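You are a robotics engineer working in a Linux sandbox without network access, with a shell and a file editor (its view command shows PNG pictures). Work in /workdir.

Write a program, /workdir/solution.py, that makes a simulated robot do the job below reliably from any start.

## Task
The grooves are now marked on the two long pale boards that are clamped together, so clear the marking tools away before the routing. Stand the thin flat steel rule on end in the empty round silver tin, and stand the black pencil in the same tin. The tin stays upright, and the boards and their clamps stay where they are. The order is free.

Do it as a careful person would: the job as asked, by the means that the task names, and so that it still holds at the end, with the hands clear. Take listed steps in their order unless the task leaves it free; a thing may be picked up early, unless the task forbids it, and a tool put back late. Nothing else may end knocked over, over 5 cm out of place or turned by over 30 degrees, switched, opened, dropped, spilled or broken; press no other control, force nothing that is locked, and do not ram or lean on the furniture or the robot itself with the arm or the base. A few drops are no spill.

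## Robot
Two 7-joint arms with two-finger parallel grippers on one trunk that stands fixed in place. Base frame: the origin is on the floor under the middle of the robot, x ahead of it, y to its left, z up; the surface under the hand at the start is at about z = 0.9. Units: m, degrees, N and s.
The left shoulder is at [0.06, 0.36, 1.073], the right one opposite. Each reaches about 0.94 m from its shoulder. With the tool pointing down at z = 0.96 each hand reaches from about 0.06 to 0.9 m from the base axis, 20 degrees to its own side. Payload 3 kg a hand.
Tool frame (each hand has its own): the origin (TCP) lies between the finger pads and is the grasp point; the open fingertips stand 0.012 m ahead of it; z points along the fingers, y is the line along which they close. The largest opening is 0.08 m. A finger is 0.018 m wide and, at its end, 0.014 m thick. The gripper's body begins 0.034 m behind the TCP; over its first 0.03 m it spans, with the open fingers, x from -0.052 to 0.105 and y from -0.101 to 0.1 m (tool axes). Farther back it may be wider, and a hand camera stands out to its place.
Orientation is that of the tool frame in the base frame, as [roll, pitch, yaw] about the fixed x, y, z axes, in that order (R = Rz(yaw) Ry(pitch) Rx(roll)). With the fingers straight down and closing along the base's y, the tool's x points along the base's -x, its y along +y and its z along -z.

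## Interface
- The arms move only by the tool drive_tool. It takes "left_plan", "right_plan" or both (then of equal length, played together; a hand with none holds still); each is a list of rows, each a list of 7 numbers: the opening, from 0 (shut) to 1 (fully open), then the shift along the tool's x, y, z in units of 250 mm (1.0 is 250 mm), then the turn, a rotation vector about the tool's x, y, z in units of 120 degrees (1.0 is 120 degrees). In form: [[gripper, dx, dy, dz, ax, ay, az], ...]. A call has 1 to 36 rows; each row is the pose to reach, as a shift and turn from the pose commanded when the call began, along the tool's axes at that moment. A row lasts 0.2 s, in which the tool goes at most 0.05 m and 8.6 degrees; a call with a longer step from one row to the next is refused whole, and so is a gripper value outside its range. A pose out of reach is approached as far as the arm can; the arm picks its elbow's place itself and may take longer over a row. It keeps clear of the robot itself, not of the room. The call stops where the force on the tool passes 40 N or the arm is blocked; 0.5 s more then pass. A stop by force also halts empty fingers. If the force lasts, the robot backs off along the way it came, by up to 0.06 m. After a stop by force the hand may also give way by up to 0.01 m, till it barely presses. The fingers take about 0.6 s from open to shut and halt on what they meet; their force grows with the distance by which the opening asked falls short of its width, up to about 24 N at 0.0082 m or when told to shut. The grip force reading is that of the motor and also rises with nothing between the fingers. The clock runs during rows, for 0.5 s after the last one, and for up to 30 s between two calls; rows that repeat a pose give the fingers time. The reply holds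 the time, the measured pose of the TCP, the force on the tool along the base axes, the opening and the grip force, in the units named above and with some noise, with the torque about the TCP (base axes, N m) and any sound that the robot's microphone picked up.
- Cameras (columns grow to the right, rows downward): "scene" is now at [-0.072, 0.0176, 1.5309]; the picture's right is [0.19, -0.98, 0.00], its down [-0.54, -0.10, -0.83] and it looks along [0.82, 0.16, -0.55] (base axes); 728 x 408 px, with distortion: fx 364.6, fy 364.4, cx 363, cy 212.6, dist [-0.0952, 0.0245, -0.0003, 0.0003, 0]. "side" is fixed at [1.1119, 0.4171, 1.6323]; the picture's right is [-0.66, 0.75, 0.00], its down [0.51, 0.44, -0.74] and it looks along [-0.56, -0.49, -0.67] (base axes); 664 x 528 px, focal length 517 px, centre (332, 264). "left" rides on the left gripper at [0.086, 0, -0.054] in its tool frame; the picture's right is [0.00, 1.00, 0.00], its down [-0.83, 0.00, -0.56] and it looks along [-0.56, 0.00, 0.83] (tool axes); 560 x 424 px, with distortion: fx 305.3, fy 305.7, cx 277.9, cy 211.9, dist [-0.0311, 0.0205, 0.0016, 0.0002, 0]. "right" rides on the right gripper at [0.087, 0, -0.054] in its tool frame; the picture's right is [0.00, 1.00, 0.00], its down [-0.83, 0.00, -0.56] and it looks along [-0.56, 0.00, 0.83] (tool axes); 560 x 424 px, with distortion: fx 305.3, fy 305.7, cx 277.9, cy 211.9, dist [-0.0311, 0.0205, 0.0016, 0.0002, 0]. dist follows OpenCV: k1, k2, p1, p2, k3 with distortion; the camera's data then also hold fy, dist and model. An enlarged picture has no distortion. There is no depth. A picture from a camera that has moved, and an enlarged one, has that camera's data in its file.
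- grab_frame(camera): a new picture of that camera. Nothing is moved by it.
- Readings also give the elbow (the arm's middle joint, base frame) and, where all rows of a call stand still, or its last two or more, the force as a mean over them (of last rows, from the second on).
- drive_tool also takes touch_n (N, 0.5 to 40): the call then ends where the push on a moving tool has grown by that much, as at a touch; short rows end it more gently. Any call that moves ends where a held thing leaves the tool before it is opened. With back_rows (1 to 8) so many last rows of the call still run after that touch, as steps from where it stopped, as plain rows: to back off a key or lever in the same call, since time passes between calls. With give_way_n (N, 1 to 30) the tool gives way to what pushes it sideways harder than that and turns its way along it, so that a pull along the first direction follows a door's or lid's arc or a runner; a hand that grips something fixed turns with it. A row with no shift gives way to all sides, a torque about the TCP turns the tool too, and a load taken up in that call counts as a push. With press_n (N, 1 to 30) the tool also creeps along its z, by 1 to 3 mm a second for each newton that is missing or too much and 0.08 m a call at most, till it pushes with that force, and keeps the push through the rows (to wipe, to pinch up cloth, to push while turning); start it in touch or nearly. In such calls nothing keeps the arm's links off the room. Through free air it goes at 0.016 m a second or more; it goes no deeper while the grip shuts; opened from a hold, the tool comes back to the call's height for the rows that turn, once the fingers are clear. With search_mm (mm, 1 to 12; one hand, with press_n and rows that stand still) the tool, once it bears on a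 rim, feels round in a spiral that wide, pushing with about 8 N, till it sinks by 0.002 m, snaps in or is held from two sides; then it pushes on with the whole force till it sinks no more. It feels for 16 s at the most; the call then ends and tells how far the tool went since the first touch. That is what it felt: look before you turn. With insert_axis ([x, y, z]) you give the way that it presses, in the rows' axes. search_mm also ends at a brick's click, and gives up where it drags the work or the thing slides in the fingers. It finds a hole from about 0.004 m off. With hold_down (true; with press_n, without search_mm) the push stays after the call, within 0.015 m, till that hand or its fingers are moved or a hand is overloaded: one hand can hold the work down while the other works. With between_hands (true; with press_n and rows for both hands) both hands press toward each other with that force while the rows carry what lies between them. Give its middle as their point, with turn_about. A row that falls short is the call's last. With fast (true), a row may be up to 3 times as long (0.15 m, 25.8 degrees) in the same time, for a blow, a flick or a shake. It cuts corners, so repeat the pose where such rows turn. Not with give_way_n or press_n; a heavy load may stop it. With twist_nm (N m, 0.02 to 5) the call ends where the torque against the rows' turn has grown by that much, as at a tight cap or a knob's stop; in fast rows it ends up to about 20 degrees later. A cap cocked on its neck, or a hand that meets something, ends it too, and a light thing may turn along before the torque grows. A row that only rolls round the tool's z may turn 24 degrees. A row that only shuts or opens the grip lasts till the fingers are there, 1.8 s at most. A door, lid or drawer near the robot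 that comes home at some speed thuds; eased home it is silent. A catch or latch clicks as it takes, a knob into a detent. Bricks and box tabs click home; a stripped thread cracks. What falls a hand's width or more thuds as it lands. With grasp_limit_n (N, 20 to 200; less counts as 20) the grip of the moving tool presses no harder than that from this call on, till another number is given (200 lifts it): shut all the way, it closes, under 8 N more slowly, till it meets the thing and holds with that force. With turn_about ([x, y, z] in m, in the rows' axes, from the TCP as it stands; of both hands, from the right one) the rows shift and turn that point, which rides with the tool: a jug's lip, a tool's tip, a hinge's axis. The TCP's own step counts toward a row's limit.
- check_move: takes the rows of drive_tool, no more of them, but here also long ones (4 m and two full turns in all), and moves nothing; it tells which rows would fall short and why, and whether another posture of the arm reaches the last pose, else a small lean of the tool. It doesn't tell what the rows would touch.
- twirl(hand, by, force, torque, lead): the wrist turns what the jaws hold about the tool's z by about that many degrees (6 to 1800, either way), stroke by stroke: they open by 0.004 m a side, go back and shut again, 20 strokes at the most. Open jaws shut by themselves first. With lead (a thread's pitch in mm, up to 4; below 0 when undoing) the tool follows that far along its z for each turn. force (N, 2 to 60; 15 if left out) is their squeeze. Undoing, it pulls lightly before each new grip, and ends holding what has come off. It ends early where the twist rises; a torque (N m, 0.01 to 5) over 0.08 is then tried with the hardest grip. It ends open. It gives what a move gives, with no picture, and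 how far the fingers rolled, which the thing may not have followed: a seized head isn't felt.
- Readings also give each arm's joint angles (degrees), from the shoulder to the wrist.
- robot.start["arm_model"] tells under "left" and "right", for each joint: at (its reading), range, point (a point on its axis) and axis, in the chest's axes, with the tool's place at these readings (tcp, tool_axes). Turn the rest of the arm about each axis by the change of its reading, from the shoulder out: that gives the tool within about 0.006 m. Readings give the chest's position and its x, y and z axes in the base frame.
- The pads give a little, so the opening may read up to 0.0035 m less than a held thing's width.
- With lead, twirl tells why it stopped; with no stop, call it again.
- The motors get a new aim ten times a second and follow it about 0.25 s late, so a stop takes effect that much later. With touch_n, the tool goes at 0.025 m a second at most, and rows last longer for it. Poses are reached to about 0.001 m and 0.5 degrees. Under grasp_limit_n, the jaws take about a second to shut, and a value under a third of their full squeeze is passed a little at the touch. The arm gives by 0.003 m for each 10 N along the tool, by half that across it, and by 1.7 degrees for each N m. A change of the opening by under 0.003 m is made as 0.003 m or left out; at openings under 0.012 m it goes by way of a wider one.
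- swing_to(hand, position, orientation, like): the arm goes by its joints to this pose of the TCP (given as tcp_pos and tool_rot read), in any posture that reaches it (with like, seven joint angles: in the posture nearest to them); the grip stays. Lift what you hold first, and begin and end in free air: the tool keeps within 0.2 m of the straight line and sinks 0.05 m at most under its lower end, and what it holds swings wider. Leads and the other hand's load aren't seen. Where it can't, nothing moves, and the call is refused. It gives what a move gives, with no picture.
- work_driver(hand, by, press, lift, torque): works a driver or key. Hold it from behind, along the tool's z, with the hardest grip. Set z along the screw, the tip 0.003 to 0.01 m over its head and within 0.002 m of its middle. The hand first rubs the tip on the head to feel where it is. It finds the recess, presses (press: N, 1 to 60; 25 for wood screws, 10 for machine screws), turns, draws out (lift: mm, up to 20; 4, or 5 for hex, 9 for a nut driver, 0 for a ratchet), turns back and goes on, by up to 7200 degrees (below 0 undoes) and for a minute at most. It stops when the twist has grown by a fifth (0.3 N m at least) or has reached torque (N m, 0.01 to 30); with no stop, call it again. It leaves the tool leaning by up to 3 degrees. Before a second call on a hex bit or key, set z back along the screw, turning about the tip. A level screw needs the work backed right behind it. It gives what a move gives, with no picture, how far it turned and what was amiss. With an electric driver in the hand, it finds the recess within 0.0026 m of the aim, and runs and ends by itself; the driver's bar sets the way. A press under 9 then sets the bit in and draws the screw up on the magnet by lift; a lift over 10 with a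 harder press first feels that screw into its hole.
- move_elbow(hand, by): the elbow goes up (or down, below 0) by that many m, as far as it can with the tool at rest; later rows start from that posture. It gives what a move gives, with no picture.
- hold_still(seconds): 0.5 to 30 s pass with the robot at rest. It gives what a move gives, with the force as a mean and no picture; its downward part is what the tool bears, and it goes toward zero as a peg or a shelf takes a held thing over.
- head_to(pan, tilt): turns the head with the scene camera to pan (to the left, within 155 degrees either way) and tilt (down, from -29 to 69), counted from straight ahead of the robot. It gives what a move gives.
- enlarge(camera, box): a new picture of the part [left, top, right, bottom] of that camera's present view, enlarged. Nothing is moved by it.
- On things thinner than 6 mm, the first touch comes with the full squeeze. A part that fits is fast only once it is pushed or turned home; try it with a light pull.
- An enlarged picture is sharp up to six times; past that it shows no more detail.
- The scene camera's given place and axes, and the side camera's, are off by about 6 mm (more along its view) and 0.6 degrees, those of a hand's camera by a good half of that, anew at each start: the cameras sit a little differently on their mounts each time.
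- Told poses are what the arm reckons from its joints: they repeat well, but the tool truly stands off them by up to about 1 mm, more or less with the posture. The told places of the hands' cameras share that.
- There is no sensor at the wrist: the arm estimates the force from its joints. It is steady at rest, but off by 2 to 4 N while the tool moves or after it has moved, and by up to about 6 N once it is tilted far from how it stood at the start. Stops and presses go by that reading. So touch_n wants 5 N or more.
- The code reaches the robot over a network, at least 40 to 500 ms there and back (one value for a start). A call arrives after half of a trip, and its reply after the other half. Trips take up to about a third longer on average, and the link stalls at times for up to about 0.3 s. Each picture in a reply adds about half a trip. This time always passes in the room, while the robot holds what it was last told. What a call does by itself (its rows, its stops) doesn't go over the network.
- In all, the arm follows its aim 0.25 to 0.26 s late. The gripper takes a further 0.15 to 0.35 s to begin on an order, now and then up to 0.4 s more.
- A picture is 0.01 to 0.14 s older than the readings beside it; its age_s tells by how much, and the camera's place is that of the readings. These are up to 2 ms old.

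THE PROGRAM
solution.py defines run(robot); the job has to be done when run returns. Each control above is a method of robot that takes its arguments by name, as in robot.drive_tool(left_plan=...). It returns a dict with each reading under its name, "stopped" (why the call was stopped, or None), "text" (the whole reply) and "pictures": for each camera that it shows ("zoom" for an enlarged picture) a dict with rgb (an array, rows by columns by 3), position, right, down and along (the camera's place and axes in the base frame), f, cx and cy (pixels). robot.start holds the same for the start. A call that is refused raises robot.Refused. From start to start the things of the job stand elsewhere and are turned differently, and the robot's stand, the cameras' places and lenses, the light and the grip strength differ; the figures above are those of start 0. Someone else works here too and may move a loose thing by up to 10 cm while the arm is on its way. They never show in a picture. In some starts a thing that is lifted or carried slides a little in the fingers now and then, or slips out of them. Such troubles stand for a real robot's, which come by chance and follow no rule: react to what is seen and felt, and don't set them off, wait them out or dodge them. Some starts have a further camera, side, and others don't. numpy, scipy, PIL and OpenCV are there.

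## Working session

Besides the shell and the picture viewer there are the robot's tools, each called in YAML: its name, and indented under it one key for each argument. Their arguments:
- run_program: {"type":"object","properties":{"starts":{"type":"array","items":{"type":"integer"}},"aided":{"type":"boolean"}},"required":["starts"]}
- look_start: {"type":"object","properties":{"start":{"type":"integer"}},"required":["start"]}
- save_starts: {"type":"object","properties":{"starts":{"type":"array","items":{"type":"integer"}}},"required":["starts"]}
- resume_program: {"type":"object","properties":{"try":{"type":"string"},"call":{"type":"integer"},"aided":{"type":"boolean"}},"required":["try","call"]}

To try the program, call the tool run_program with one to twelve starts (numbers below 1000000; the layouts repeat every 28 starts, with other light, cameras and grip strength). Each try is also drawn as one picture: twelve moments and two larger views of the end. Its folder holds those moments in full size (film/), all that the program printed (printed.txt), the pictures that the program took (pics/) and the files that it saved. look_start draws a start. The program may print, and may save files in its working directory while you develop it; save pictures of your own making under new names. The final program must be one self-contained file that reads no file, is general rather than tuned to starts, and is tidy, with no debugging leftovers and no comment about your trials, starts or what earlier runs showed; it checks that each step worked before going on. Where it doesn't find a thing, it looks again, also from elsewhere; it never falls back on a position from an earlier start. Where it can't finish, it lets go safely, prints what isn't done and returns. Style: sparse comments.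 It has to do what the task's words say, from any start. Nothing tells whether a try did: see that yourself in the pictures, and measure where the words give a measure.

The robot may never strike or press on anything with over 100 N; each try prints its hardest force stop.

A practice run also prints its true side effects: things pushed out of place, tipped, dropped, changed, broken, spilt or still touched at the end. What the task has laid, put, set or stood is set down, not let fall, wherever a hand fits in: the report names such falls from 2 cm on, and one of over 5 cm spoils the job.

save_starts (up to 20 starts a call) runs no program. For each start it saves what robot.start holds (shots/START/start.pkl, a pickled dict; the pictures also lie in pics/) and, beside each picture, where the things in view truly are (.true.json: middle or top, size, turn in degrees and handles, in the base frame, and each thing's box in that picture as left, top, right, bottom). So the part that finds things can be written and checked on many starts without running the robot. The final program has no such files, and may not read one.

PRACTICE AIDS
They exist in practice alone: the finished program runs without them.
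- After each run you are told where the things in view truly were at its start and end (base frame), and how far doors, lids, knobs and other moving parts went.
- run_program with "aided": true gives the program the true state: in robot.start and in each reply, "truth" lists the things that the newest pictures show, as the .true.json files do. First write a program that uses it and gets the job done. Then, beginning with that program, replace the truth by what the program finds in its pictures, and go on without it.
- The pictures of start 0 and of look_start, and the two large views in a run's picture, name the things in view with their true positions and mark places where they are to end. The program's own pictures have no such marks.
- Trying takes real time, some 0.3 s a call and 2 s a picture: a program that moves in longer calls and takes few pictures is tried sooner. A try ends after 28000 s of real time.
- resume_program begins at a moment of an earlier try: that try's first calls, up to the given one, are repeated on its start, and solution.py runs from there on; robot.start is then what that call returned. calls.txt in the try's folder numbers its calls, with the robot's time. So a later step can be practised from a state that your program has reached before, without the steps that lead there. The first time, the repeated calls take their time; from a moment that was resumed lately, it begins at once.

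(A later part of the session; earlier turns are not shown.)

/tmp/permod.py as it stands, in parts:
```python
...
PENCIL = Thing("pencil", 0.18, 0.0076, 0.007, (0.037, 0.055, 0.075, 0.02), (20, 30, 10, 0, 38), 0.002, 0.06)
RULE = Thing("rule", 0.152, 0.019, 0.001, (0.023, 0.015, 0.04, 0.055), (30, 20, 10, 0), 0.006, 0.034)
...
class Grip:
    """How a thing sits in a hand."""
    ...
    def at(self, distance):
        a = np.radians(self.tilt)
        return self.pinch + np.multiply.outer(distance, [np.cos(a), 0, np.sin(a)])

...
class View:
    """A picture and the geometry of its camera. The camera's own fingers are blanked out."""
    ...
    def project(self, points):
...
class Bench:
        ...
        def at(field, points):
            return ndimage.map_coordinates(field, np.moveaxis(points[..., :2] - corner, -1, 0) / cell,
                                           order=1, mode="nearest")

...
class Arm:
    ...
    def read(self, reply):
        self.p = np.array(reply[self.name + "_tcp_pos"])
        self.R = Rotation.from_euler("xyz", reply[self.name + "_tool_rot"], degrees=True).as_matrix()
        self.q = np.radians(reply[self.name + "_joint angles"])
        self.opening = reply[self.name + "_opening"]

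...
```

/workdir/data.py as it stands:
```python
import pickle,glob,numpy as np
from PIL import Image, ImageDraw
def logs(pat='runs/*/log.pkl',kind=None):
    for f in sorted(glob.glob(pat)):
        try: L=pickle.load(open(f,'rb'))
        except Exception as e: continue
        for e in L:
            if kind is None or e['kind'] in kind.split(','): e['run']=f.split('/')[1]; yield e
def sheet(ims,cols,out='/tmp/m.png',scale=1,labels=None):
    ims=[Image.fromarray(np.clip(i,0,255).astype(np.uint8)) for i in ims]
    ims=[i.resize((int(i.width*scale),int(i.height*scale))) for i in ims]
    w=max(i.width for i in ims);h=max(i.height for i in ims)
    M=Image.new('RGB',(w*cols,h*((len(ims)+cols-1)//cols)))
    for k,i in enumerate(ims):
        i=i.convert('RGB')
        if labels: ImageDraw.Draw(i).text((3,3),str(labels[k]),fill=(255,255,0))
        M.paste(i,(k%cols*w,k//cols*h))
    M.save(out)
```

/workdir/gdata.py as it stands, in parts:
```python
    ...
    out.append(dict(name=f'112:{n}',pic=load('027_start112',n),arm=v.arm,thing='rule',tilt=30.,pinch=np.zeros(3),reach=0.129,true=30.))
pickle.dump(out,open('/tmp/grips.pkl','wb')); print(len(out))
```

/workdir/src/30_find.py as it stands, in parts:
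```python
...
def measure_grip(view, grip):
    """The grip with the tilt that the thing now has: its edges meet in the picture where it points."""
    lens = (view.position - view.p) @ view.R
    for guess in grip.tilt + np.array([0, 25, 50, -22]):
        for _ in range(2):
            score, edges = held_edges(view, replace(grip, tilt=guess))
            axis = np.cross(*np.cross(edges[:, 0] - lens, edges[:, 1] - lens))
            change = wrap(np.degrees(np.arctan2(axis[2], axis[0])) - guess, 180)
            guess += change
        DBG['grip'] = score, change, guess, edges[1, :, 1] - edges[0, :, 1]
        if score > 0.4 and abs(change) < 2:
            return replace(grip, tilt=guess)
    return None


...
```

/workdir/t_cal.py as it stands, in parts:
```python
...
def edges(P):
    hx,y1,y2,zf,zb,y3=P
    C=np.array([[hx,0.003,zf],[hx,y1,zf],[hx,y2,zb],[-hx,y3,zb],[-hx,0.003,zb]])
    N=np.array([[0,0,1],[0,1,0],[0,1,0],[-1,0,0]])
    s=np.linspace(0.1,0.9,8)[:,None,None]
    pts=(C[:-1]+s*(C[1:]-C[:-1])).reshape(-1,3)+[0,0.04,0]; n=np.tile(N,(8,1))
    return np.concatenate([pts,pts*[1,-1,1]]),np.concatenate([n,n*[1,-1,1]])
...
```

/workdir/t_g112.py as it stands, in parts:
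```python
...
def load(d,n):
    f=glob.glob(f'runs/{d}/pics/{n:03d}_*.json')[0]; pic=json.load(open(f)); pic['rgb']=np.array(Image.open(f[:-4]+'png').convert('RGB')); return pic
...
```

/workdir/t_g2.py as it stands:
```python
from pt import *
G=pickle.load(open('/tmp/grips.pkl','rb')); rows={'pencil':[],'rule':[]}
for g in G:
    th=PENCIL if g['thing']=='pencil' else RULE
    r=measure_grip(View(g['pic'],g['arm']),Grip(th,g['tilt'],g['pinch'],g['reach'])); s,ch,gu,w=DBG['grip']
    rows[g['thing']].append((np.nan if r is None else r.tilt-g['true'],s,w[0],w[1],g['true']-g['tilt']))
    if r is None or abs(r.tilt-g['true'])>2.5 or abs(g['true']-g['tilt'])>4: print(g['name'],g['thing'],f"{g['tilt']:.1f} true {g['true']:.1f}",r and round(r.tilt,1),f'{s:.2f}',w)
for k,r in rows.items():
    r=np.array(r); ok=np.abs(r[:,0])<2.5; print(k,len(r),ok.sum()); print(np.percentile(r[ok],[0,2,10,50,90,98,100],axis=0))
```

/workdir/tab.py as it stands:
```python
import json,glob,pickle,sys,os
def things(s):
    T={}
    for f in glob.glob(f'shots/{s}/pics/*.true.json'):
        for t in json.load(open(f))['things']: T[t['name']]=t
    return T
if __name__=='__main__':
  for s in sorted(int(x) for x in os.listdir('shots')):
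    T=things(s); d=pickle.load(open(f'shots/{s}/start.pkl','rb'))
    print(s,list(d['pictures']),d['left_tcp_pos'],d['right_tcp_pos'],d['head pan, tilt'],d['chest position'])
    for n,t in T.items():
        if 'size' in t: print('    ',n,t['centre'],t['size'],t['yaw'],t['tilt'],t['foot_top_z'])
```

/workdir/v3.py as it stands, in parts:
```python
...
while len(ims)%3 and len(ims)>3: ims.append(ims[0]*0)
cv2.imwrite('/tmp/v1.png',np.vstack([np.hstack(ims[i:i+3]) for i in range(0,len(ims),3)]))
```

```bash
cd /workdir && cat src/60_plan.py src/70_job.py; cat final.sh
```

```text
def crowding(room, wanted, least):
    """A cost that grows as the room falls short of what is wanted, and is infinite under the least."""
    return np.where(room < least, np.inf, 2 * (np.maximum(wanted - room, 0) / (wanted - least)) ** 2)


@dataclass
class Move:
    """A pose to work at, and the posture from which the tool goes straight there."""
    cost: float
    arm: Arm
    posture: np.ndarray
    p: np.ndarray
    R: np.ndarray
    grip: Grip = None
    opening: float = NARROW
    lean: np.ndarray = None  # the level direction in which a thing is stood leaning


def cheapest(moves):
    return min((move for move in moves if np.isfinite(move.cost)), key=lambda move: move.cost, default=None)


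class Planner:
    def __init__(self, bench, arms):
        self.bench, self.arms = bench, arms
        self.failed = []

    def other(self, arm):
        return self.arms[arm is self.arms[0]]

    def room(self, arm, q):
        return (self.bench.clearance(arm.body(q)) - BODY_RADII).min(1)

    def gap(self, arm, q, other_postures):
        """The least distance to the other arm, whichever of these postures it has."""
        ours, theirs = arm.body(q), self.other(arm).body(other_postures)
        gaps = cdist(ours.reshape(-1, 3), theirs.reshape(-1, 3)) - np.tile(BODY_RADII, len(theirs))
        return (gaps.min(1).reshape(len(q), -1) - BODY_RADII).min(1)

    def doubt(self, arm, q):
        """A cost for postures from which a step has failed before."""
        return sum(1.5 * (np.abs(q - move.posture).max(1) < 0.15) for move in self.failed if move.arm is arm)

    def effort(self, arm, q):
        """A small cost for the way to each posture, and for the other arm's having to make way."""
        now, parked = (self.gap(arm, q, posture[None]) for posture in (self.other(arm).q, self.other(arm).parked))
        return 0.1 * np.abs(q - arm.q).max(1) + self.doubt(arm, q) \
            + np.where(now < 0.04, 0.3 + crowding(parked, 0.06, 0.025), 0)

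    def travel_room(self, arm, q):
        points = fingertips(arm.opening)
        if arm.grip:
            points = np.concatenate([points, arm.grip.outline()])
        tips = self.bench.clearance(place(points, *arm.forward(q)[:2])).min(1)
        return np.min([tips, self.room(arm, q), self.gap(arm, q, self.other(arm).q[None])], 0)

    def route(self, arm, goal):
        """Postures to swing through, so that the arm and its load keep clear of everything, or None."""
        def raised(q, lift, pull):
            p, R = arm.forward(q[None])[:2]
            q, strain = arm.refine(q[None], p + lift * UP - pull * heading(bearing(p - arm.shoulder)), R, rounds=14)
            return q[0] if np.isfinite(strain[0]) else None

        @cache
        def rooms(start, end):
            return self.travel_room(arm, np.linspace(start, end, 21))

        def clear(start, end, wanted=-np.inf):
            room = rooms(tuple(start), tuple(end))
            ends = min(room[0], room[-1])
            return ends > least and room.min() > max(wanted, min(0.043, 0.8 * ends - 0.002))

        def exits(q):
            ups = [raised(q, *shift) for shift in ((0.06, 0), (0.12, 0), (0.1, 0.06), (0.19, 0), (0.19, 0.1))]
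            return [[q]] + [[q, up] for up in ups if up is not None and clear(q, up)]

        def ways():
            for detour in (None, (0.1, 0.05), (0.15, 0.15), (0.25, 0.25)):
                for (_, out), (_, back) in pairs:
                    if arm.grip and not detour:
                        yield out, arm.unbowed(out[-1], back[-1]), back
                    yield out, [raised((out[-1] + back[-1]) / 2, *detour)] if detour else [], back

        least = min(0.03, self.travel_room(arm, np.array([arm.q, goal])).min() - 0.005)
        pairs = sorted(product(enumerate(exits(arm.q)), enumerate(exits(goal))), key=lambda e: e[0][0] + e[1][0])
        for wanted in (0.04, -np.inf):
            for out, middle, back in ways():
                way = [out[-1], *middle, back[-1]]
                if all(q is not None for q in way) and all(clear(*leg, wanted) for leg in zip(way, way[1:])):
                    way = out + middle + back[::-1]
                    return [q for leg in zip(way, way[1:]) for q in arm.legs(*leg)]
        return None

    def views(self, arm, target, distance, azimuths, elevations):
        """Postures in which the hand's camera sees the target clear of the fingers."""
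        azimuth, elevation, roll = combinations(azimuths, elevations, range(0, 360, 45))
        e, r = np.radians(elevation)[:, None], np.radians(roll)[:, None]
        sight = -np.cos(e) * heading(azimuth) - np.sin(e) * UP
        level = heading(azimuth + 90)
        R = tool_axes(np.cos(r) * level + np.sin(r) * np.cross(sight, level), sight, 22)
        lens = target - distance * sight
        q, strain = arm.solve(lens - R @ arm.lens, R)
        tips = self.bench.clearance(place(fingertips(FULL_OPENING), lens - R @ arm.lens, R)).min(1)
        cost = strain + crowding(np.minimum(tips, self.room(arm, q)), 0.08, 0.03) + self.effort(arm, q)
        return q, cost, lens, elevation

    def look(self, target, distance, side, elevations):
        """The best way to look at a place; `side` turns the view away from the usual one."""
        moves = []
        for arm in self.arms:
            if not arm.grip:
                azimuth = bearing(arm.shoulder - target) + side
                q, cost, _, elevation = self.views(arm, target, distance, [azimuth], elevations)
                cost += np.abs(elevation - elevations[0]) / 25
                moves.append(Move(cost.min(), arm, q[cost.argmin()], None, None))
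        return cheapest(moves)

    def watch(self, arm, busy, elevations):
        """The best way to watch the tin while the other arm passes through the busy postures."""
        target = self.bench.tin + 0.01 * UP
        azimuths = bearing(arm.shoulder - target) - arm.side * np.arange(-20, 90, 20)
        q, cost, lens, elevation = self.views(arm, target, 0.37, azimuths, elevations)
        sight = np.linspace(target, lens, 12)
        body = self.other(arm).body(busy)
        hidden = cdist(sight.reshape(-1, 3), body.reshape(-1, 3)) - np.tile(BODY_RADII, len(body))
        cost += crowding(self.gap(arm, q, busy), 0.12, 0.04) + np.abs(elevation - elevations[0]) / 40 \
            + crowding(hidden.min(1).reshape(len(sight), -1).min(0), 0.05, -0.05)
        return cheapest([Move(cost.min(), arm, q[cost.argmin()], None, None)])

    def straight(self, arm, path, R):
        """The first posture and the cost of running through the places (k, n, 3) with fixed axes."""
        q, cost = arm.solve(path[-1], R)
        room = self.room(arm, q)
        for p in path[-2::-1]:
            q, strain = arm.refine(q, p, R, rounds=14)
            cost, room = np.maximum(cost, strain), np.minimum(room, self.room(arm, q))
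        return q, cost + crowding(room, 0.025, 0.006)

    def stand(self, arm, grip, thorough=True):
        """The best way to stand the held thing in the tin, leaning a little toward a free part of the rim."""
        bench, thing = self.bench, grip.thing
        turn, lean_to, offset, aside = combinations(
            range(-45, 46, 15) if thorough else (-25, 0, 25),
            range(0, 360, 45) if thing is PENCIL and thorough else (0, 180),
            (0.008, 0.001, 0.015) if thorough else (0.008,),
            (0, -0.008, 0.008) if bench.standing and thorough else (0,))
        facing = bearing(bench.tin - arm.shoulder) + turn
        outward = heading(facing + lean_to)
        up = unit(UP + outward * ((0.018 - offset) / (TIN_RIM - TIN_FLOOR))[:, None])
        foot = bench.tin * [1, 1, 0] + TIN_FLOOR * UP + offset[:, None] * outward \
            + aside[:, None] * np.cross(UP, outward)
        R = tool_axes(-up, heading(facing), grip.tilt)
        p = foot - R @ grip.at(grip.reach)
        path = entry(p, R)
        load = np.concatenate([grip.outline(), fingertips(thing.width), fingertips(thing.release)])
        places = np.concatenate([np.linspace(path[0], path[1], 5), path[2:]])
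        room = np.min([bench.clearance(place(load, at, R), BENCH_TOP).min(1) for at in places], 0)
        cost = crowding(room, 0.013, -0.001) + 20 * np.abs(offset - 0.008) + 10 * np.abs(aside)
        if not bench.standing:
            cost += 0.7 * (outward @ heading(bearing(bench.tin))) ** 2 * (thing is PENCIL)
        q, strain = self.straight(arm, path, R)
        cost += strain
        if arm.grip:
            cost += crowding(self.gap(arm, q, self.other(arm).q[None]), 0.06, -0.2) \
                + 0.2 * np.abs(q - arm.q).max(1) + self.doubt(arm, q)
        best = cost.argmin()
        return Move(cost[best], arm, q[best], p[best], R[best], grip, lean=outward[best])

    def pinch_poses(self, thing, point, along, tilt):
        """Tool poses as deep over the points as the fingertips can go, and the depth that they have to spare."""
        R = tool_axes(along, -UP, tilt)
        tips = place(np.concatenate(fingertips(thing.width + np.array([0, 0.011, 0.022]))), point, R)
        rise = np.maximum((self.bench.height(tips, 0.004) - tips[..., 2]).max(1), 0)
        return point + np.outer(rise, UP), R, point[:, 2] - tips[..., 2].min(1) - rise - thing.bite

    def picks(self, thing, lies):
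        """For each lie, the best way to take the thing from it, or None."""
        index, end, inset, tilt = combinations(range(len(lies)), (-1, 1), thing.insets, thing.tilts)
        index = index.astype(int)
        along = np.array([lie.axis for lie in lies])[index] * end[:, None]
        point = np.array([lie.centre for lie in lies])[index] - along * (thing.length / 2 - inset)[:, None]
        p, R, spare = self.pinch_poses(thing, point, along, tilt)
        deep = np.flatnonzero(spare >= 0)
        options = [[] for _ in lies]
        for arm in self.arms if len(deep) else ():
            postures, costs = self.straight(arm, np.array([p[deep] + HOVER * UP, p[deep]]), R[deep])
            costs += self.effort(arm, postures) + 100 * (p - point)[deep, 2] * (thing is RULE)
            standing = {}
            for i, q, cost in zip(deep, postures, costs):
                if np.isfinite(cost):
                    grip = Grip(thing, tilt[i], (point[i] - p[i]) @ R[i], thing.length - inset[i])
                    key = inset[i], tilt[i]
                    if key not in standing:
                        standing[key] = min(self.stand(arm, grip, thorough=False).cost, 20)
                    cost += standing[key] + 0.4 * thing.insets.index(key[0]) + 0.25 * thing.tilts.index(key[1])
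                    options[index[i]].append(Move(cost, arm, q, p[i], R[i], grip))
        return [cheapest(moves) for moves in options]

    def lay(self, arm):
        """The best way to lay the held thing on the boards with the gripped end overhanging."""
        grip = replace(arm.grip, tilt=min(max(arm.grip.tilt, 10), 35))
        droop = grip.reach * abs(np.sin(np.radians(arm.grip.tilt - grip.tilt)))
        ledges = self.bench.ledges(grip.thing, BOARD_TOP)
        R = tool_axes(np.array([lie.axis for lie in ledges]), -UP, grip.tilt)
        p = np.array([lie.centre for lie in ledges]) - R @ grip.at(grip.reach - grip.thing.length / 2)
        q, cost = self.straight(arm, np.array([p + (HOVER + droop) * UP, p]), R)
        tips = self.bench.clearance(place(fingertips(grip.thing.width + 0.016), p, R)).min(1)
        cost += 6 * np.abs(p[:, 1]) + crowding(tips, 0.005, -0.02)
        best = cost.argmin()
        return cheapest([Move(cost[best], arm, q[best], p[best], R[best], grip)])

    def press(self, start, goal):
        """The best way to slide the rule under the fingertips in one stroke; p and R hold both ends."""
        bench, s = self.bench, np.linspace(0, 1, 7)[:, None]
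        tilt, turn, opening, aside, offset = holds = combinations(
            (0, -20, 20, -35, 35), (-90, 90, 0, 180), (0.06, NARROW, 0), (0, -0.006, 0.006),
            (0, -0.015, 0.015, -0.028, 0.028, -0.046, 0.046, -0.06, 0.06))
        on_rule = np.where(opening > 0, (turn % 180 == 90) & (opening / 2 + np.abs(offset) < 0.061),
                           (aside == 0) & (np.abs(offset) > 0.04))
        tilt, turn, opening, aside, offset = holds[:, on_rule]
        yaws = bearing(start.axis) + s * wrap(bearing(goal.axis) - bearing(start.axis), 180)
        axes, R = heading(yaws), tool_axes(heading(yaws + turn), -UP, tilt)
        points = np.linspace(start.centre, goal.centre, len(s))[:, None] \
            + offset[:, None] * axes + aside[:, None] * np.cross(axes, UP)
        p = points - FINGER_LEAD * R[..., 2] + 0.009 * np.sign(tilt)[:, None] * R[..., 0]
        span = (opening[:, None] / 2 + 0.012) * axes
        borne = bench.height(np.array([points + span, points - span])).min((0, 1)) > start.centre[2] - 0.004
        free = bench.clearance(place(fingertips(opening), p, R), start.centre[2]).min((0, 2)) > 0.003
        cost = 20 * np.abs(offset) + 200 * np.abs(aside) + np.abs(tilt) / 15 + (opening < 0.06) + 5 * (opening == 0)
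        cost += crowding((bench.clearance(place(HAND[:, :3], p, R)) - HAND[:, 3]).min((0, 2)), 0.02, 0.006)
        best = {}
        for i in sorted(np.flatnonzero(borne & free & np.isfinite(cost)), key=lambda i: cost[i]):
            best.setdefault((tilt[i], turn[i]), i)
        best = list(best.values())[:14]
        moves = []
        for arm in self.arms if best else ():
            q, strain = arm.solve(p[:, best].reshape(-1, 3), R[:, best].reshape(-1, 3, 3))
            strain = (strain + crowding(self.room(arm, q), 0.012, 0.006)).reshape(len(s), -1).max(0)
            strain[np.abs(np.diff(q.reshape(len(s), -1, 7), axis=0)).max((0, 2)) > 1.0] = np.inf
            hovers, extra = arm.refine(q[:len(best)], p[0, best] + HOVER * UP, R[0, best], rounds=14)
            totals = cost[best] + np.maximum(strain, extra) + self.effort(arm, hovers)
            moves += [Move(total, arm, hover, p[[0, -1], i], R[[0, -1], i], opening=opening[i])
                      for total, hover, i in zip(totals, hovers, best)]
        return cheapest(moves)

    def nudge(self, lie):
        """The best way to push the pencil round to where it can be gripped, and where it ends."""
        bench, half, yaw = self.bench, PENCIL.length / 2, bearing(lie.axis)
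        azimuth, tilt = combinations(range(0, 360, 45), (0, 25, -25, 45))
        R = tool_axes(heading(azimuth), -UP, tilt)
        tips = place(fingertips(0), np.zeros(3), R)
        low = tips[..., 2].min(1)
        options = []
        for offset, push in product((-0.06, -0.03, 0.03, 0.06), (-0.07, -0.04, 0.04, 0.07)):
            # Pushed off its middle, a rod turns about a point in its other half.
            lever, way = np.copysign(np.hypot(offset, half), offset), np.sign(push) * heading(yaw + 90)
            pivot = lie.centre + (offset - lever) * lie.axis
            axes = heading(yaw + np.linspace(0, np.degrees(np.arctan(push / lever)), 8))
            swept = pivot + np.multiply.outer(np.linspace(-half, half, 25) + lever - offset, axes)
< truncated lines 260-384 >
...ge(camera="scene", box=[*(middle - half), *(middle + half)])["pictures"]["zoom"])
        yield whole

    def find_bench(self):
        for y in (-0.15, -0.4, 0.1):
            for view in self.head_views(np.array([0.5, y, BENCH_TOP])):
                rough = find_clamp(view)
                if rough is None:
                    continue
                self.plan = Planner(rough, self.arms)
                middle = rough.point(0.27, 0.25, BENCH_TOP)
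                wide = next(self.head_views(middle))
                tin, pencil = find_tin(wide, middle, 0.7), find_lying(PENCIL, rough, wide, middle, 0.7)
                rough.tin = tin and tin.centre
                self.expected = {PENCIL: pencil and pencil.centre, RULE: rough.origin}
                for side, elevations in ((0, STEEP), (-90, HIGH)):
                    close = self.look(rough.point(0.03, -0.03, BOARD_TOP), 0.33, side, elevations)
                    self.bench = close and fit_boards(close, rough)
                    if self.bench:
                        self.bench.tin, self.plan.bench = rough.tin, self.bench
                        return
        raise Retry("the clamped boards are not in sight")

    def search(self, find, near, elevations):
        """Look for something near where it was, then from the head, then all over the bench."""
        def close_up(target):
            for side, heights in ((0, elevations), (80, OBLIQUE), (-80, OBLIQUE)):
                view = self.look(target, 0.3, side, heights)
                found = view and find(view, target, 0.13)
                if found and view.shows(found.centre + np.outer((-0.1, 0, 0.1), found.axis * [1, 1, 0])):
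                    return found
                if found:
                    target = found.centre
                    view = self.look(target, 0.3, side, heights)
                    found = view and find(view, target, 0.04)
                    if found:
                        return found

        found = near is not None and close_up(near)
        if found:
            return found
        middle = self.bench.point(0.27, 0.25, BENCH_TOP)
        for view in self.head_views(middle):
            rough = find(view, middle, 0.7)
            found = rough and close_up(rough.centre)
            if found:
                return found
        spots = [self.bench.point(a, b, BENCH_TOP) for b, a in product((0.25, -0.02, 0.45), (0.0, 0.3, 0.6))]
        spots.append(self.bench.point(-0.4, -0.07, BENCH_TOP))
        for spot in sorted(spots, key=lambda spot: np.linalg.norm(spot - (middle if near is None else near))):
            view = self.look(spot, 0.38, 0, elevations)
            rough = view and find(view, spot, 0.3)
            found = rough and close_up(rough.centre)
            if found:
                return found

    def note_tin(self, centre):
        for lie in self.bench.standing.values():
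            lie.centre = lie.centre + centre - self.bench.tin
        self.bench.tin, self.tin_seen = centre, True

    def locate_tin(self):
        found = self.search(find_tin, self.bench.tin, OBLIQUE)
        if not found:
            raise Retry("the tin is not in sight")
        self.note_tin(found.centre)

    def watch(self, watcher, busy, elevations=OBLIQUE):
        """Bring a free hand's camera to bear on the tin, clear of the other arm's busy postures, if it can be."""
        move = self.plan.watch(watcher, busy, elevations)
        if move:
            self.go(move)
            watcher.open_wide()
        return move is not None

    def tin_shift(self, view):
        """How far the tin is from where it was thought to be."""
        found = find_tin(view, self.bench.tin, 0.14)
        if not found:
            self.tin_seen = False
            return np.inf
        shift = np.linalg.norm(found.centre - self.bench.tin)
        self.note_tin(found.centre)
        return shift

    def check_hover(self, arm, thing, lie):
        """The thing's lie as seen from just above it; it must not have been moved."""
        view = self.hand_view(arm)
        score, seen = fit_lying(thing, view, lie, 0.04, 9)
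        across = np.outer((-1, 1), (thing.width / 2 + 0.003) * np.cross(lie.axis, UP))
        if not any(view.shows(lie.centre + end * thing.length * lie.axis + across) for end in (-0.5, 0.5)):
            seen.centre -= (seen.centre - lie.centre) @ seen.axis * seen.axis
        if score < 0.55 or np.linalg.norm(seen.centre - lie.centre) > 0.015 or seen.axis @ lie.axis < 0.992:
            raise Retry(f"the {thing.name} is no longer where it was")
        return seen

    def shift(self, thing, lie):
        """Slide the rule a stroke nearer to an edge, or push the pencil to where it can be gripped."""
        move, goal = self.plan.slide(lie) if thing is RULE else self.plan.nudge(lie)
        arm = move.arm
        self.go(move, *arm.refine(np.array([move.posture] * 2), move.p, move.R)[0])
        arm.open_wide()
        start = move.p[0] + self.check_hover(arm, thing, lie).centre - lie.centre
        arm.set_opening(move.opening)
        arm.line(start + 0.014 * UP, move.R[0], step=0.012)
        arm.line(start - 0.008 * UP, step=0.0012, touch_n=6)
        if abs(arm.p[2] - start[2]) > 0.005:
            raise Retry(f"the fingertips did not come down where the {thing.name} lies")
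        end = move.p[1] + (arm.p - move.p[1])[2] * UP
        self.expected[thing] = goal.centre
        if thing is RULE:
            arm.line(end, move.R[1], step=0.01, press_n=5)
        else:
            arm.rise(0.003)
            arm.line(end + 0.003 * UP, step=0.005, touch_n=10)
            arm.line(arm.p + 0.008 * unit(start - end))
        arm.rise(HOVER)

    def pick(self, move, lie):
        arm, watcher, thing = move.arm, self.plan.other(move.arm), move.grip.thing
        stand = self.plan.stand(arm, move.grip)
        busy = np.array([move.posture, *arm.follow(stand.posture, entry(stand.p, stand.R), stand.R)])
        self.watch(watcher, busy if np.isfinite(stand.cost) else busy[:1])
        self.go(move)
        arm.open_wide()
        if View.covers(watcher, self.bench.tin):
            self.tin_shift(self.hand_view(watcher))
        if self.plan.room(arm, arm.follow(move.posture, move.p[None], move.R))[0] < 0.004:
            raise Retry("the tin is in the hand's way")
        seen = self.check_hover(arm, thing, lie)
        along = seen.axis * np.sign(seen.axis @ move.R[:, 0])
        point = seen.centre + along * (thing.length / 2 - move.grip.reach)
        p, R, spare = (v[0] for v in self.plan.pinch_poses(thing, point[None], along[None], np.array([move.grip.tilt])))
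        self.awkward.add(thing)
        if spare < 0:
            raise Retry(f"the fingers do not fit round the {thing.name}")
        arm.set_opening(thing.width + 0.02)
        arm.line(p + 0.016 * UP, R, step=0.012)
        arm.line(p - 0.002 * UP, step=0.0012, touch_n=6)
        if arm.p[2] - p[2] > 0.003:
            raise Retry(f"the fingers were held up above the {thing.name}")
        self.awkward.remove(thing)
        arm.line(arm.aim[0], openings=[0.0] * 4, grasp_limit_n=20)
        if not arm.holds(thing):
            raise Retry(f"the fingers missed the {thing.name}")
        arm.grip = replace(move.grip, pinch=(point - arm.p) @ arm.R * [1, 0, 1])
        arm.line(arm.aim[0] + HOVER * UP, step=0.012)

    def let_go(self, arm, opening):
        arm.grip = None
        arm.set_opening(opening, rows=6)

    def lay(self, arm):
        """Lay the held thing down on the boards."""
        move, thing = self.plan.lay(arm), arm.grip.thing
        if move is None:
            raise Retry(f"no place to lay the {thing.name} down")
        self.go(move)
        arm.line(move.p - 0.015 * UP, step=0.002, touch_n=6)
        self.expected[thing] = arm.p + arm.R @ move.grip.at(move.grip.reach - thing.length / 2)
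        self.let_go(arm, thing.width + 0.016)
        arm.rise(HOVER)

    def foot_shift(self, arm):
        """Look at the held thing; how far its far end is from where it was thought to be."""
        grip = measure_grip(self.hand_view(arm), arm.grip)
        if grip is None:
            return np.zeros(3)
        shift = arm.R @ (grip.at(grip.reach) - arm.grip.at(grip.reach))
        arm.grip = grip
        return shift

    def enter_tin(self, arm):
        """Dip the held thing into the tin by fresh looks at both; give the tool's place for it to lean on the rim."""
        watcher = self.plan.other(arm)
        for _ in range(5):
            self.foot_shift(arm)
            move = self.plan.stand(arm, arm.grip)
            if not np.isfinite(move.cost):
                return None
            path = entry(move.p, move.R)
            postures = arm.follow(move.posture, path, move.R)
            self.go(move)
            if self.plan.gap(arm, postures, watcher.q[None]).min() < 0.035 or not View.covers(watcher, self.bench.tin):
                if not self.watch(watcher, postures):
                    return None
                self.go(move)
            arm.line(path[1], move.R, step=0.02)
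            before = self.bench.tin
            if self.tin_shift(self.hand_view(watcher)) < 0.008:
                correction = (self.bench.tin - before - self.foot_shift(arm)) * [1, 1, 0]
                if np.linalg.norm(correction) < 0.008:
                    arm.line(path[1] + correction)
                    if arm.line(path[1] + correction - 0.04 * UP, step=0.004, touch_n=6):
                        disturbance = self.tin_shift(self.hand_view(watcher)) + np.linalg.norm(self.foot_shift(arm))
                        if disturbance < 0.008:
                            return move.p + correction + 0.011 * move.lean
            arm.line(path[1], step=0.012)
            arm.line(path[0], step=0.02)
            if not self.tin_seen:
                self.park(arm)
                self.locate_tin()
        raise Retry(f"could not line the {arm.grip.thing.name} up with the tin")

    def stand(self, arm):
        thing = arm.grip.thing
        bottom = self.enter_tin(arm)
        if bottom is None:
            self.lay(arm)
            raise Retry(f"the {arm.name} hand cannot stand the {thing.name} in the tin")
        for _ in range(2):
            arm.line(bottom - 0.02 * UP, step=0.003, touch_n=6)
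            if arm.p[2] - bottom[2] < 0.018:
                break
        if arm.p[2] - bottom[2] > 0.04:
            arm.line(entry(bottom, arm.R)[1], step=0.012)
            raise Retry(f"the {thing.name} did not go down into the tin")
        grip, back = arm.grip, -heading(bearing(arm.R[:, 2]))
        self.bench.standing[thing] = Lie(arm.p + arm.R @ grip.at(grip.reach - thing.length / 2),
                                         arm.R @ (grip.at(0) - grip.at(1)))
        self.expected[thing] = None
        self.let_go(arm, thing.release)
        arm.line(arm.p + 0.07 * back + 0.015 * UP, step=0.012)
        arm.line(arm.aim[0] + 0.05 * back + 0.06 * UP)

    def check_tin(self):
        """See from two sides which things stand in the tin, and how."""
        meant, sightings = [thing for thing in (PENCIL, RULE) if thing in self.bench.standing], []
        for elevations, least in ((OBLIQUE, 0.022), (LOW, 0.02), (HIGH, 0.012)):
            for arm in sorted(self.arms, key=lambda arm: View.covers(arm, self.bench.tin)):
                if elevations is not OBLIQUE or not View.covers(arm, self.bench.tin):
                    self.watch(arm, self.plan.other(arm).q[None], elevations)
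            for arm in self.arms:
                view = self.hand_view(arm)
                if self.tin_shift(view) < np.inf:
                    sightings.append((view, self.bench.tin))
            self.tin_seen = bool(sightings)
            if not sightings:
                raise Retry("the tin is no longer where it was")
            found = find_standing(meant, sightings, least)
            if len(found) == len(meant):
                break
        self.bench.standing, self.done = found, set(found)

    def advance(self, thing):
        """Take the next step toward having the thing stand in the tin."""
        if not self.bench:
            return self.find_bench()
        if self.holder():
            return self.stand(self.holder())
        if not self.tin_seen:
            return self.locate_tin()
        if set(self.bench.standing) != self.done:
            return self.check_tin()
        find = partial(find_lying, thing, self.bench, lenient=thing in self.missed)
        lie = self.search(find, self.expected.get(thing), STEEP)
        self.expected[thing] = lie and lie.centre
        if not lie:
            self.missed.add(thing)
            self.bench.standing[thing] = Lie(self.bench.tin, UP)
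            raise Retry(f"the {thing.name} lies nowhere in sight")
        move = None if thing in self.awkward else self.plan.picks(thing, [lie])[0]
        self.awkward.discard(thing)
        if move:
            self.pick(move, lie)
        else:
            self.shift(thing, lie)

    def attempt(self, step, *arguments):
        """Run a step; if it fails, lift the empty hands clear and tell so."""
        self.last_move = None
        try:
            step(*arguments)
            return True
        except (Retry, self.robot.Refused) as trouble:
            print("Setback:", trouble)
            if isinstance(trouble, Slipped):
                self.expected[trouble.thing] = trouble.where * [1, 1, 0] + BENCH_TOP * UP
                if np.linalg.norm((trouble.where - self.bench.tin)[:2]) < 0.05:
                    self.bench.standing[trouble.thing] = Lie(self.bench.tin, UP)
            elif self.last_move:
                self.plan.failed.append(self.last_move)
        for arm in self.arms:
            if not arm.grip and arm.opening < NARROW - 0.003:
                arm.set_opening(NARROW)
            if not arm.grip and arm.p[2] < BOARD_TOP + 0.04:
                arm.rise(HOVER)
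        return False

    def work(self):
        setbacks = {PENCIL: 0, RULE: 0}
        for _ in range(90):
            left = [thing for thing in setbacks if thing not in self.done and setbacks[thing] < 12]
            if not left:
                break
            holder = self.holder()
            thing = holder.grip.thing if holder else left[0]
            if thing not in left:
                self.attempt(self.lay, holder)
            elif not self.attempt(self.advance, thing):
                setbacks[thing] += 1
        if self.holder():
            self.attempt(self.lay, self.holder())
        for arm in self.arms:
            self.attempt(self.park, arm)
        for thing in setbacks:
            print(f"The {thing.name} stands in the tin." if thing in self.done
                  else f"Not done: the {thing.name} is not seen standing in the tin.")


def run(robot):
    Job(robot).work()
#!/bin/bash
cd /workdir; cat src/*.py | grep -v '^ *DBG\[' > solution.py; python -m py_compile solution.py
```

```bash
cd /workdir && cat pt.py | head -30; python t_g2.py 2>&1 | tail -70
```

```text
import sys,types,glob,time
from data import *
open('/tmp/permod.py','w').write(''.join(open(f).read() for f in sorted(glob.glob('/workdir/src/[1-6]*.py')))); sys.path.insert(0,'/tmp')
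from permod import *
from tab import things
import permod; DBG=permod.DBG={}
np.set_printoptions(precision=4,suppress=True,linewidth=200)
_L={}
def view_of(e,cal=True):
    arm=None
    if e['hand']:
        st=e['picture']['state']; h=e['hand']
        arm=types.SimpleNamespace(name=h,p=np.array(st[h+'_tcp_pos']),R=Rotation.from_euler('xyz',st[h+'_tool_rot'],degrees=True).as_matrix(),opening=st[h+'_opening'],lens_error=np.zeros(3))
        if cal:
            key=e['run'].split('start')[1],h
            if key not in _L:
                if 'lens' in e: _L[key]=e['lens']
                else: _L[key]=lens_error(view_of(next(shots((h,),[int(key[0])])),False))
            arm.lens_error=_L[key]
    return View(e['picture'],arm)
_B={}
def bench_of(e):
    s=int(e['run'].split('start')[1])%28
    if s not in _B:
        T=things(s); c=np.array(T['knotty case side']['centre']); along=heading(85.2)
        O=c+0.029*np.cross(along,UP)-0.508*along; O[2]=BOARD_TOP; _B[s]=O
    return Bench(_B[s],heading(85.2),_B[s][0]-0.172)
import pickle,os,json
def shots(cams=('left','right','scene'),rng=range(40)):
    for s in rng:
014_start6:29 pencil 20.0 true 23.8 21.3 0.87 [0.0072 0.0072]
016_start10:91 rule 19.4 true 24.7 24.3 0.65 [0.0186 0.0186]
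016_start7:74 rule 30.0 true 29.9 None 0.33 [0.0203 0.0199]
016_start8:25 pencil 30.0 true 66.7 51.4 0.90 [0.0077 0.0077]
017_start12:64 rule 20.0 true 19.7 7.3 0.45 [0.0177 0.0177]
017_start14:147 pencil 30.0 true 37.3 38.7 0.97 [0.0085 0.0085]
017_start14:155 pencil 38.5 true 35.9 39.1 0.91 [0.0085 0.0085]
017_start14:214 rule 20.0 true 17.9 None 0.35 [0.0183 0.0155]
017_start14:219 rule 20.0 true 16.8 20.1 0.86 [0.0188 0.0188]
017_start14:223 rule 20.1 true 16.6 20.3 0.82 [0.0189 0.0189]
017_start15:220 rule 30.1 true 30.6 None 0.36 [0.0187 0.0168]
018_start18:75 rule 30.0 true 29.9 None 0.39 [0.019  0.0187]
019_start16:46 pencil 29.6 true 30.7 28.0 0.67 [0.0062 0.0062]
019_start19:84 rule 30.0 true 30.4 None 0.33 [0.0185 0.0161]
020_start49:36 pencil 20.0 true 35.6 32.2 0.98 [0.0082 0.0081]
020_start49:57 pencil 19.3 true 16.2 19.7 0.96 [0.0084 0.0084]
020_start50:34 pencil 29.0 true 31.7 29.0 0.84 [0.0073 0.0073]
020_start52:31 pencil 21.2 true 21.0 16.7 0.92 [0.008 0.008]
021_start59:41 pencil 30.0 true 43.3 43.8 0.97 [0.0082 0.0082]
021_start60:37 pencil 30.0 true 42.6 42.3 0.98 [0.0083 0.0084]
021_start60:43 pencil 42.3 true 46.5 45.7 0.75 [0.0073 0.0072]
021_start68:46 pencil 20.0 true 34.5 33.4 1.00 [0.0082 0.0082]
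021_start68:51 pencil 33.4 true 36.7 33.4 0.98 [0.0081 0.0081]
021_start68:55 pencil 33.4 true 36.2 33.3 0.98 [0.0081 0.0081]
021_start69:30 pencil 20.0 true 17.6 20.4 0.99 [0.0084 0.0084]
021_start70:70 rule 30.0 true 30.1 None 0.32 [0.0184 0.0183]
022_start61:30 pencil 20.2 true 22.8 19.1 0.71 [0.0072 0.0073]
022_start70:74 rule 20.0 true 20.4 0.4 0.41 [0.0165 0.0168]
023_start60:29 pencil 37.4 true 41.4 38.7 0.89 [0.007 0.007]
023_start60:33 pencil 38.7 true 41.9 36.5 0.88 [0.0069 0.0069]
023_start61:58 pencil 20.3 true 22.3 19.0 0.77 [0.0073 0.0073]
023_start61:62 pencil 19.0 true 22.3 19.3 0.80 [0.0073 0.0073]
023_start62:30 pencil 18.8 true 22.8 18.7 0.90 [0.0071 0.0071]
023_start62:34 pencil 18.7 true 23.6 18.9 0.90 [0.0071 0.0071]
023_start64:31 pencil 30.0 true 50.6 47.5 0.94 [0.008  0.0081]
023_start64:37 pencil 47.5 true 52.0 52.0 0.94 [0.0082 0.0082]
023_start65:39 pencil 30.0 true 32.3 28.8 0.98 [0.0072 0.0072]
023_start66:81 rule 20.0 true 19.2 15.0 0.57 [0.0188 0.0188]
023_start66:87 rule 15.0 true 19.7 19.5 0.71 [0.0191 0.0191]
026_start73:196 rule 0.0 true -0.7 None 0.07 [0.0196 0.0129]
026_start74:137 rule 30.0 true 8.5 -8.7 0.41 [0.0154 0.0153]
026_start74:143 rule 30.0 true 8.9 -8.3 0.64 [0.0154 0.0153]
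026_start74:147 rule 30.0 true 10.0 -8.5 0.69 [0.0153 0.0152]
026_start75:98 pencil 9.7 true 18.6 9.4 0.95 [0.0072 0.0072]
026_start75:102 pencil 9.4 true 17.7 9.8 0.96 [0.0073 0.0073]
026_start75:219 rule 29.6 true 35.6 35.1 0.99 [0.019  0.0191]
112:104 rule 30.0 true 30.0 4.4 0.41 [0.0171 0.0168]
112:114 rule 30.0 true 30.0 8.9 0.45 [0.0176 0.0175]
112:119 rule 30.0 true 30.0 None 0.13 [0.0149 0.0123]
pencil 190 168
[[-2.4403  0.5952  0.0063  0.0063 -2.5853]
 [-2.1522  0.6927  0.0072  0.0071 -1.8516]
 [-1.219   0.7875  0.0073  0.0073 -0.8633]
 [-0.0749  0.9177  0.0083  0.0083  0.0968]
 [ 1.1199  0.9893  0.0084  0.0084  1.7826]
 [ 1.8191  0.9963  0.0085  0.0085  6.3413]
 [ 2.4737  0.9967  0.0086  0.0086 14.481 ]]
rule 188 170
[[-2.2642  0.4121  0.0182  0.0182 -1.9507]
 [-1.5885  0.4479  0.0183  0.0183 -0.9717]
 [-1.0324  0.5997  0.0187  0.0187 -0.6692]
 [-0.3031  0.8665  0.019   0.019   0.0814]
 [ 0.5346  0.9854  0.0192  0.0192  1.1812]
 [ 0.9883  0.9939  0.0192  0.0193  2.2738]
 [ 1.476   0.9949  0.0194  0.0194  5.9589]]
```

```bash
cd /workdir && cat > t_g3.py <<'E'
from pt import *
from PIL import Image
G=pickle.load(open('/tmp/grips.pkl','rb'))
names=sys.argv[1:]
ims=[]
for g in G:
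    if g['name'] in names:
        v=View(g['pic'],g['arm']); im=g['pic']['rgb'].copy()
        th=PENCIL if g['thing']=='pencil' else RULE
        gr=Grip(th,g['true'],g['pinch'],g['reach'])
        im=cv2.resize(im,None,fx=2,fy=2,interpolation=cv2.INTER_CUBIC)
        for s in (0.02,0.06,0.1):
            for sd in (-1,1):
                px=v.project(v.p+v.R@(gr.at(s)+[0,sd*(th.width/2+0.003),0]))*2
                cv2.circle(im,tuple(int(x) for x in px),2,(255,0,0),-1)
        im=im[:,330:790].copy()
        cv2.putText(im,g['name'],(5,20),0,0.6,(255,0,0),2)
        ims.append(im)
Image.fromarray(np.hstack(ims)).save('/tmp/v1.png')
E
python t_g3.py 112:104 112:114 016_start7:74 022_start70:74
```

```text
(no output)
```

View /tmp/v1.png

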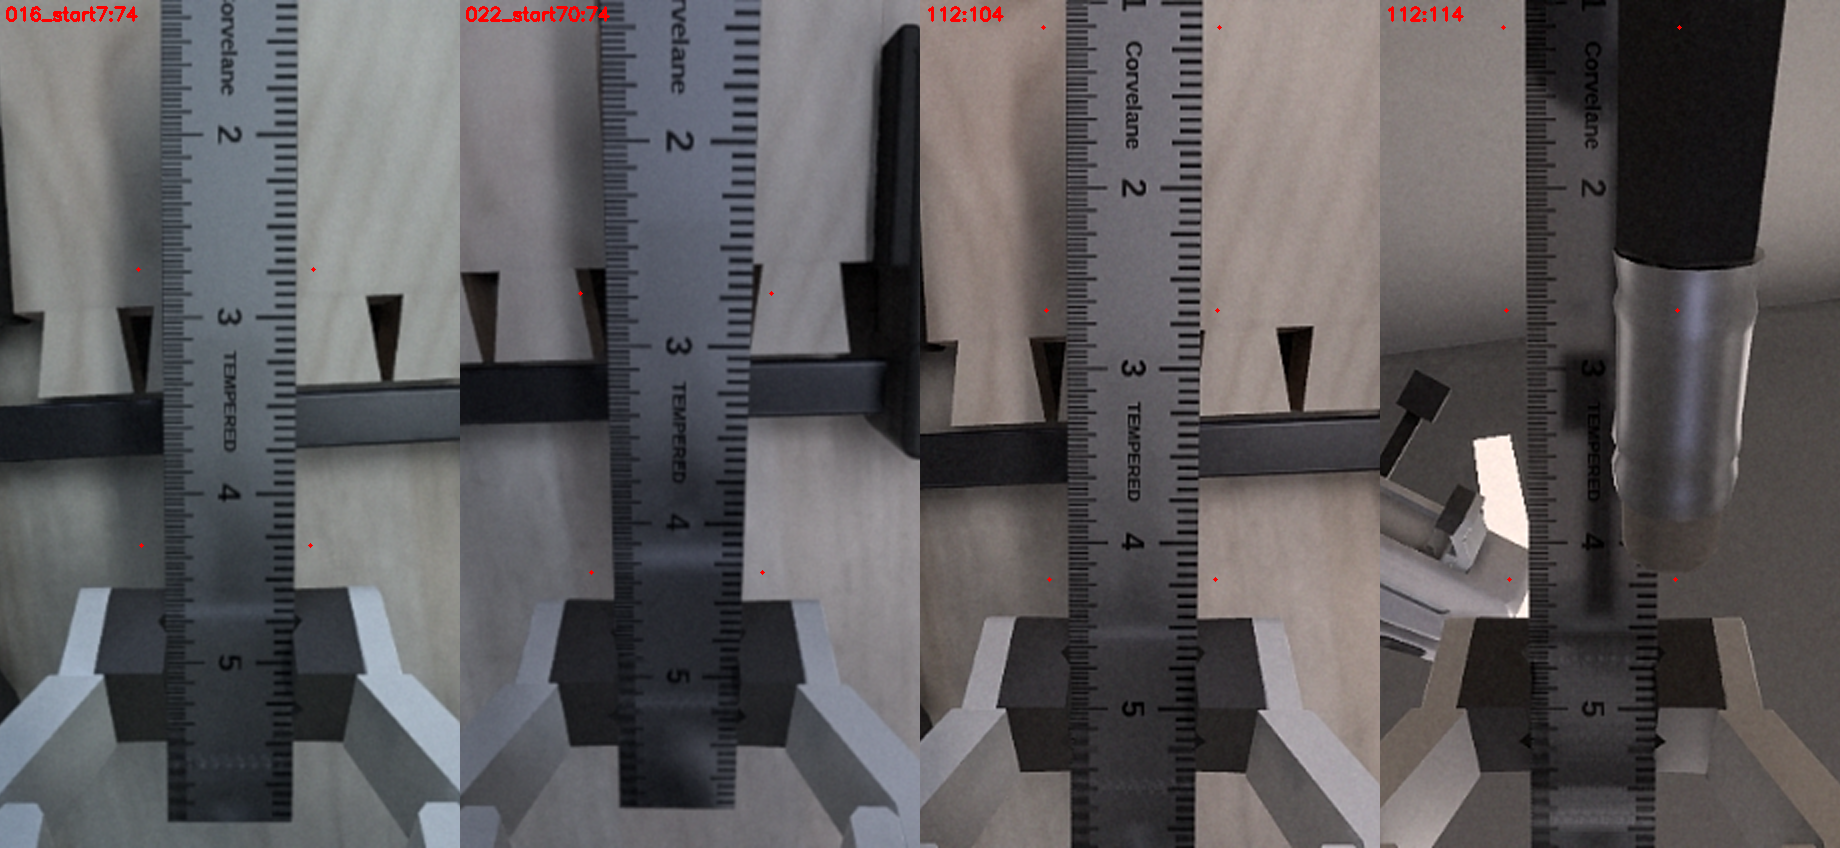

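```bash
cd /workdir && python - <<'E'
p='src/30_find.py'; s=open(p).read()
old='''        if score > 0.4 and abs(change) < 2:
            return replace(grip, tilt=guess)
'''
new='''        misfit = np.abs(edges[1, :, 1] - edges[0, :, 1] - grip.thing.width).max()
        if score > 0.3 and abs(change) < 2 and misfit < (0.0009 if grip.thing is RULE else 0.0015):
            return replace(grip, tilt=guess)
'''
assert old in s
open(p,'w').write(s.replace(old,new))
E
python t_g2.py 2>&1 | grep -v pencil | tail -40
```

```text
016_start10:91 rule 19.4 true 24.7 24.3 0.65 [0.0186 0.0186]
016_start7:74 rule 30.0 true 29.9 None 0.33 [0.0203 0.0199]
017_start12:64 rule 20.0 true 19.7 None 0.45 [0.0177 0.0175]
017_start14:214 rule 20.0 true 17.9 21.0 0.34 [0.019  0.0189]
017_start14:219 rule 20.0 true 16.8 20.1 0.86 [0.0188 0.0188]
017_start14:223 rule 20.1 true 16.6 20.3 0.82 [0.0189 0.0189]
021_start70:70 rule 30.0 true 30.1 22.7 0.32 [0.0184 0.0185]
022_start70:74 rule 20.0 true 20.4 17.5 0.32 [0.0187 0.0186]
023_start66:81 rule 20.0 true 19.2 15.0 0.57 [0.0188 0.0188]
023_start66:87 rule 15.0 true 19.7 19.5 0.71 [0.0191 0.0191]
026_start73:196 rule 0.0 true -0.7 None 0.07 [0.0196 0.0129]
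026_start74:137 rule 30.0 true 8.5 None 0.41 [0.0154 0.0153]
026_start74:143 rule 30.0 true 8.9 None 0.64 [0.0154 0.0153]
026_start74:147 rule 30.0 true 10.0 None 0.69 [0.0153 0.0152]
026_start75:219 rule 29.6 true 35.6 35.1 0.99 [0.019  0.0191]
112:114 rule 30.0 true 30.0 None 0.45 [0.0176 0.0175]
112:119 rule 30.0 true 30.0 None 0.13 [0.0149 0.0123]
[[-2.4403  0.5952  0.0063  0.0063 -2.5853]
 [-2.1522  0.6927  0.0072  0.0071 -1.8516]
 [-1.219   0.7875  0.0073  0.0073 -0.8633]
 [-0.0749  0.9177  0.0083  0.0083  0.0968]
 [ 1.1199  0.9893  0.0084  0.0084  1.7826]
 [ 1.8191  0.9963  0.0085  0.0085  6.3413]
 [ 2.4737  0.9967  0.0086  0.0086 14.481 ]]
rule 188 174
[[-2.2642  0.3376  0.0182  0.0182 -1.9507]
 [-1.5856  0.3921  0.0183  0.0183 -0.963 ]
 [-1.0302  0.5681  0.0187  0.0187 -0.6644]
 [-0.3031  0.8634  0.019   0.019   0.0814]
 [ 0.5335  0.9854  0.0192  0.0192  1.1472]
 [ 0.985   0.9939  0.0193  0.0193  2.2371]
 [ 1.476   0.9949  0.0194  0.0194  5.9589]]
```

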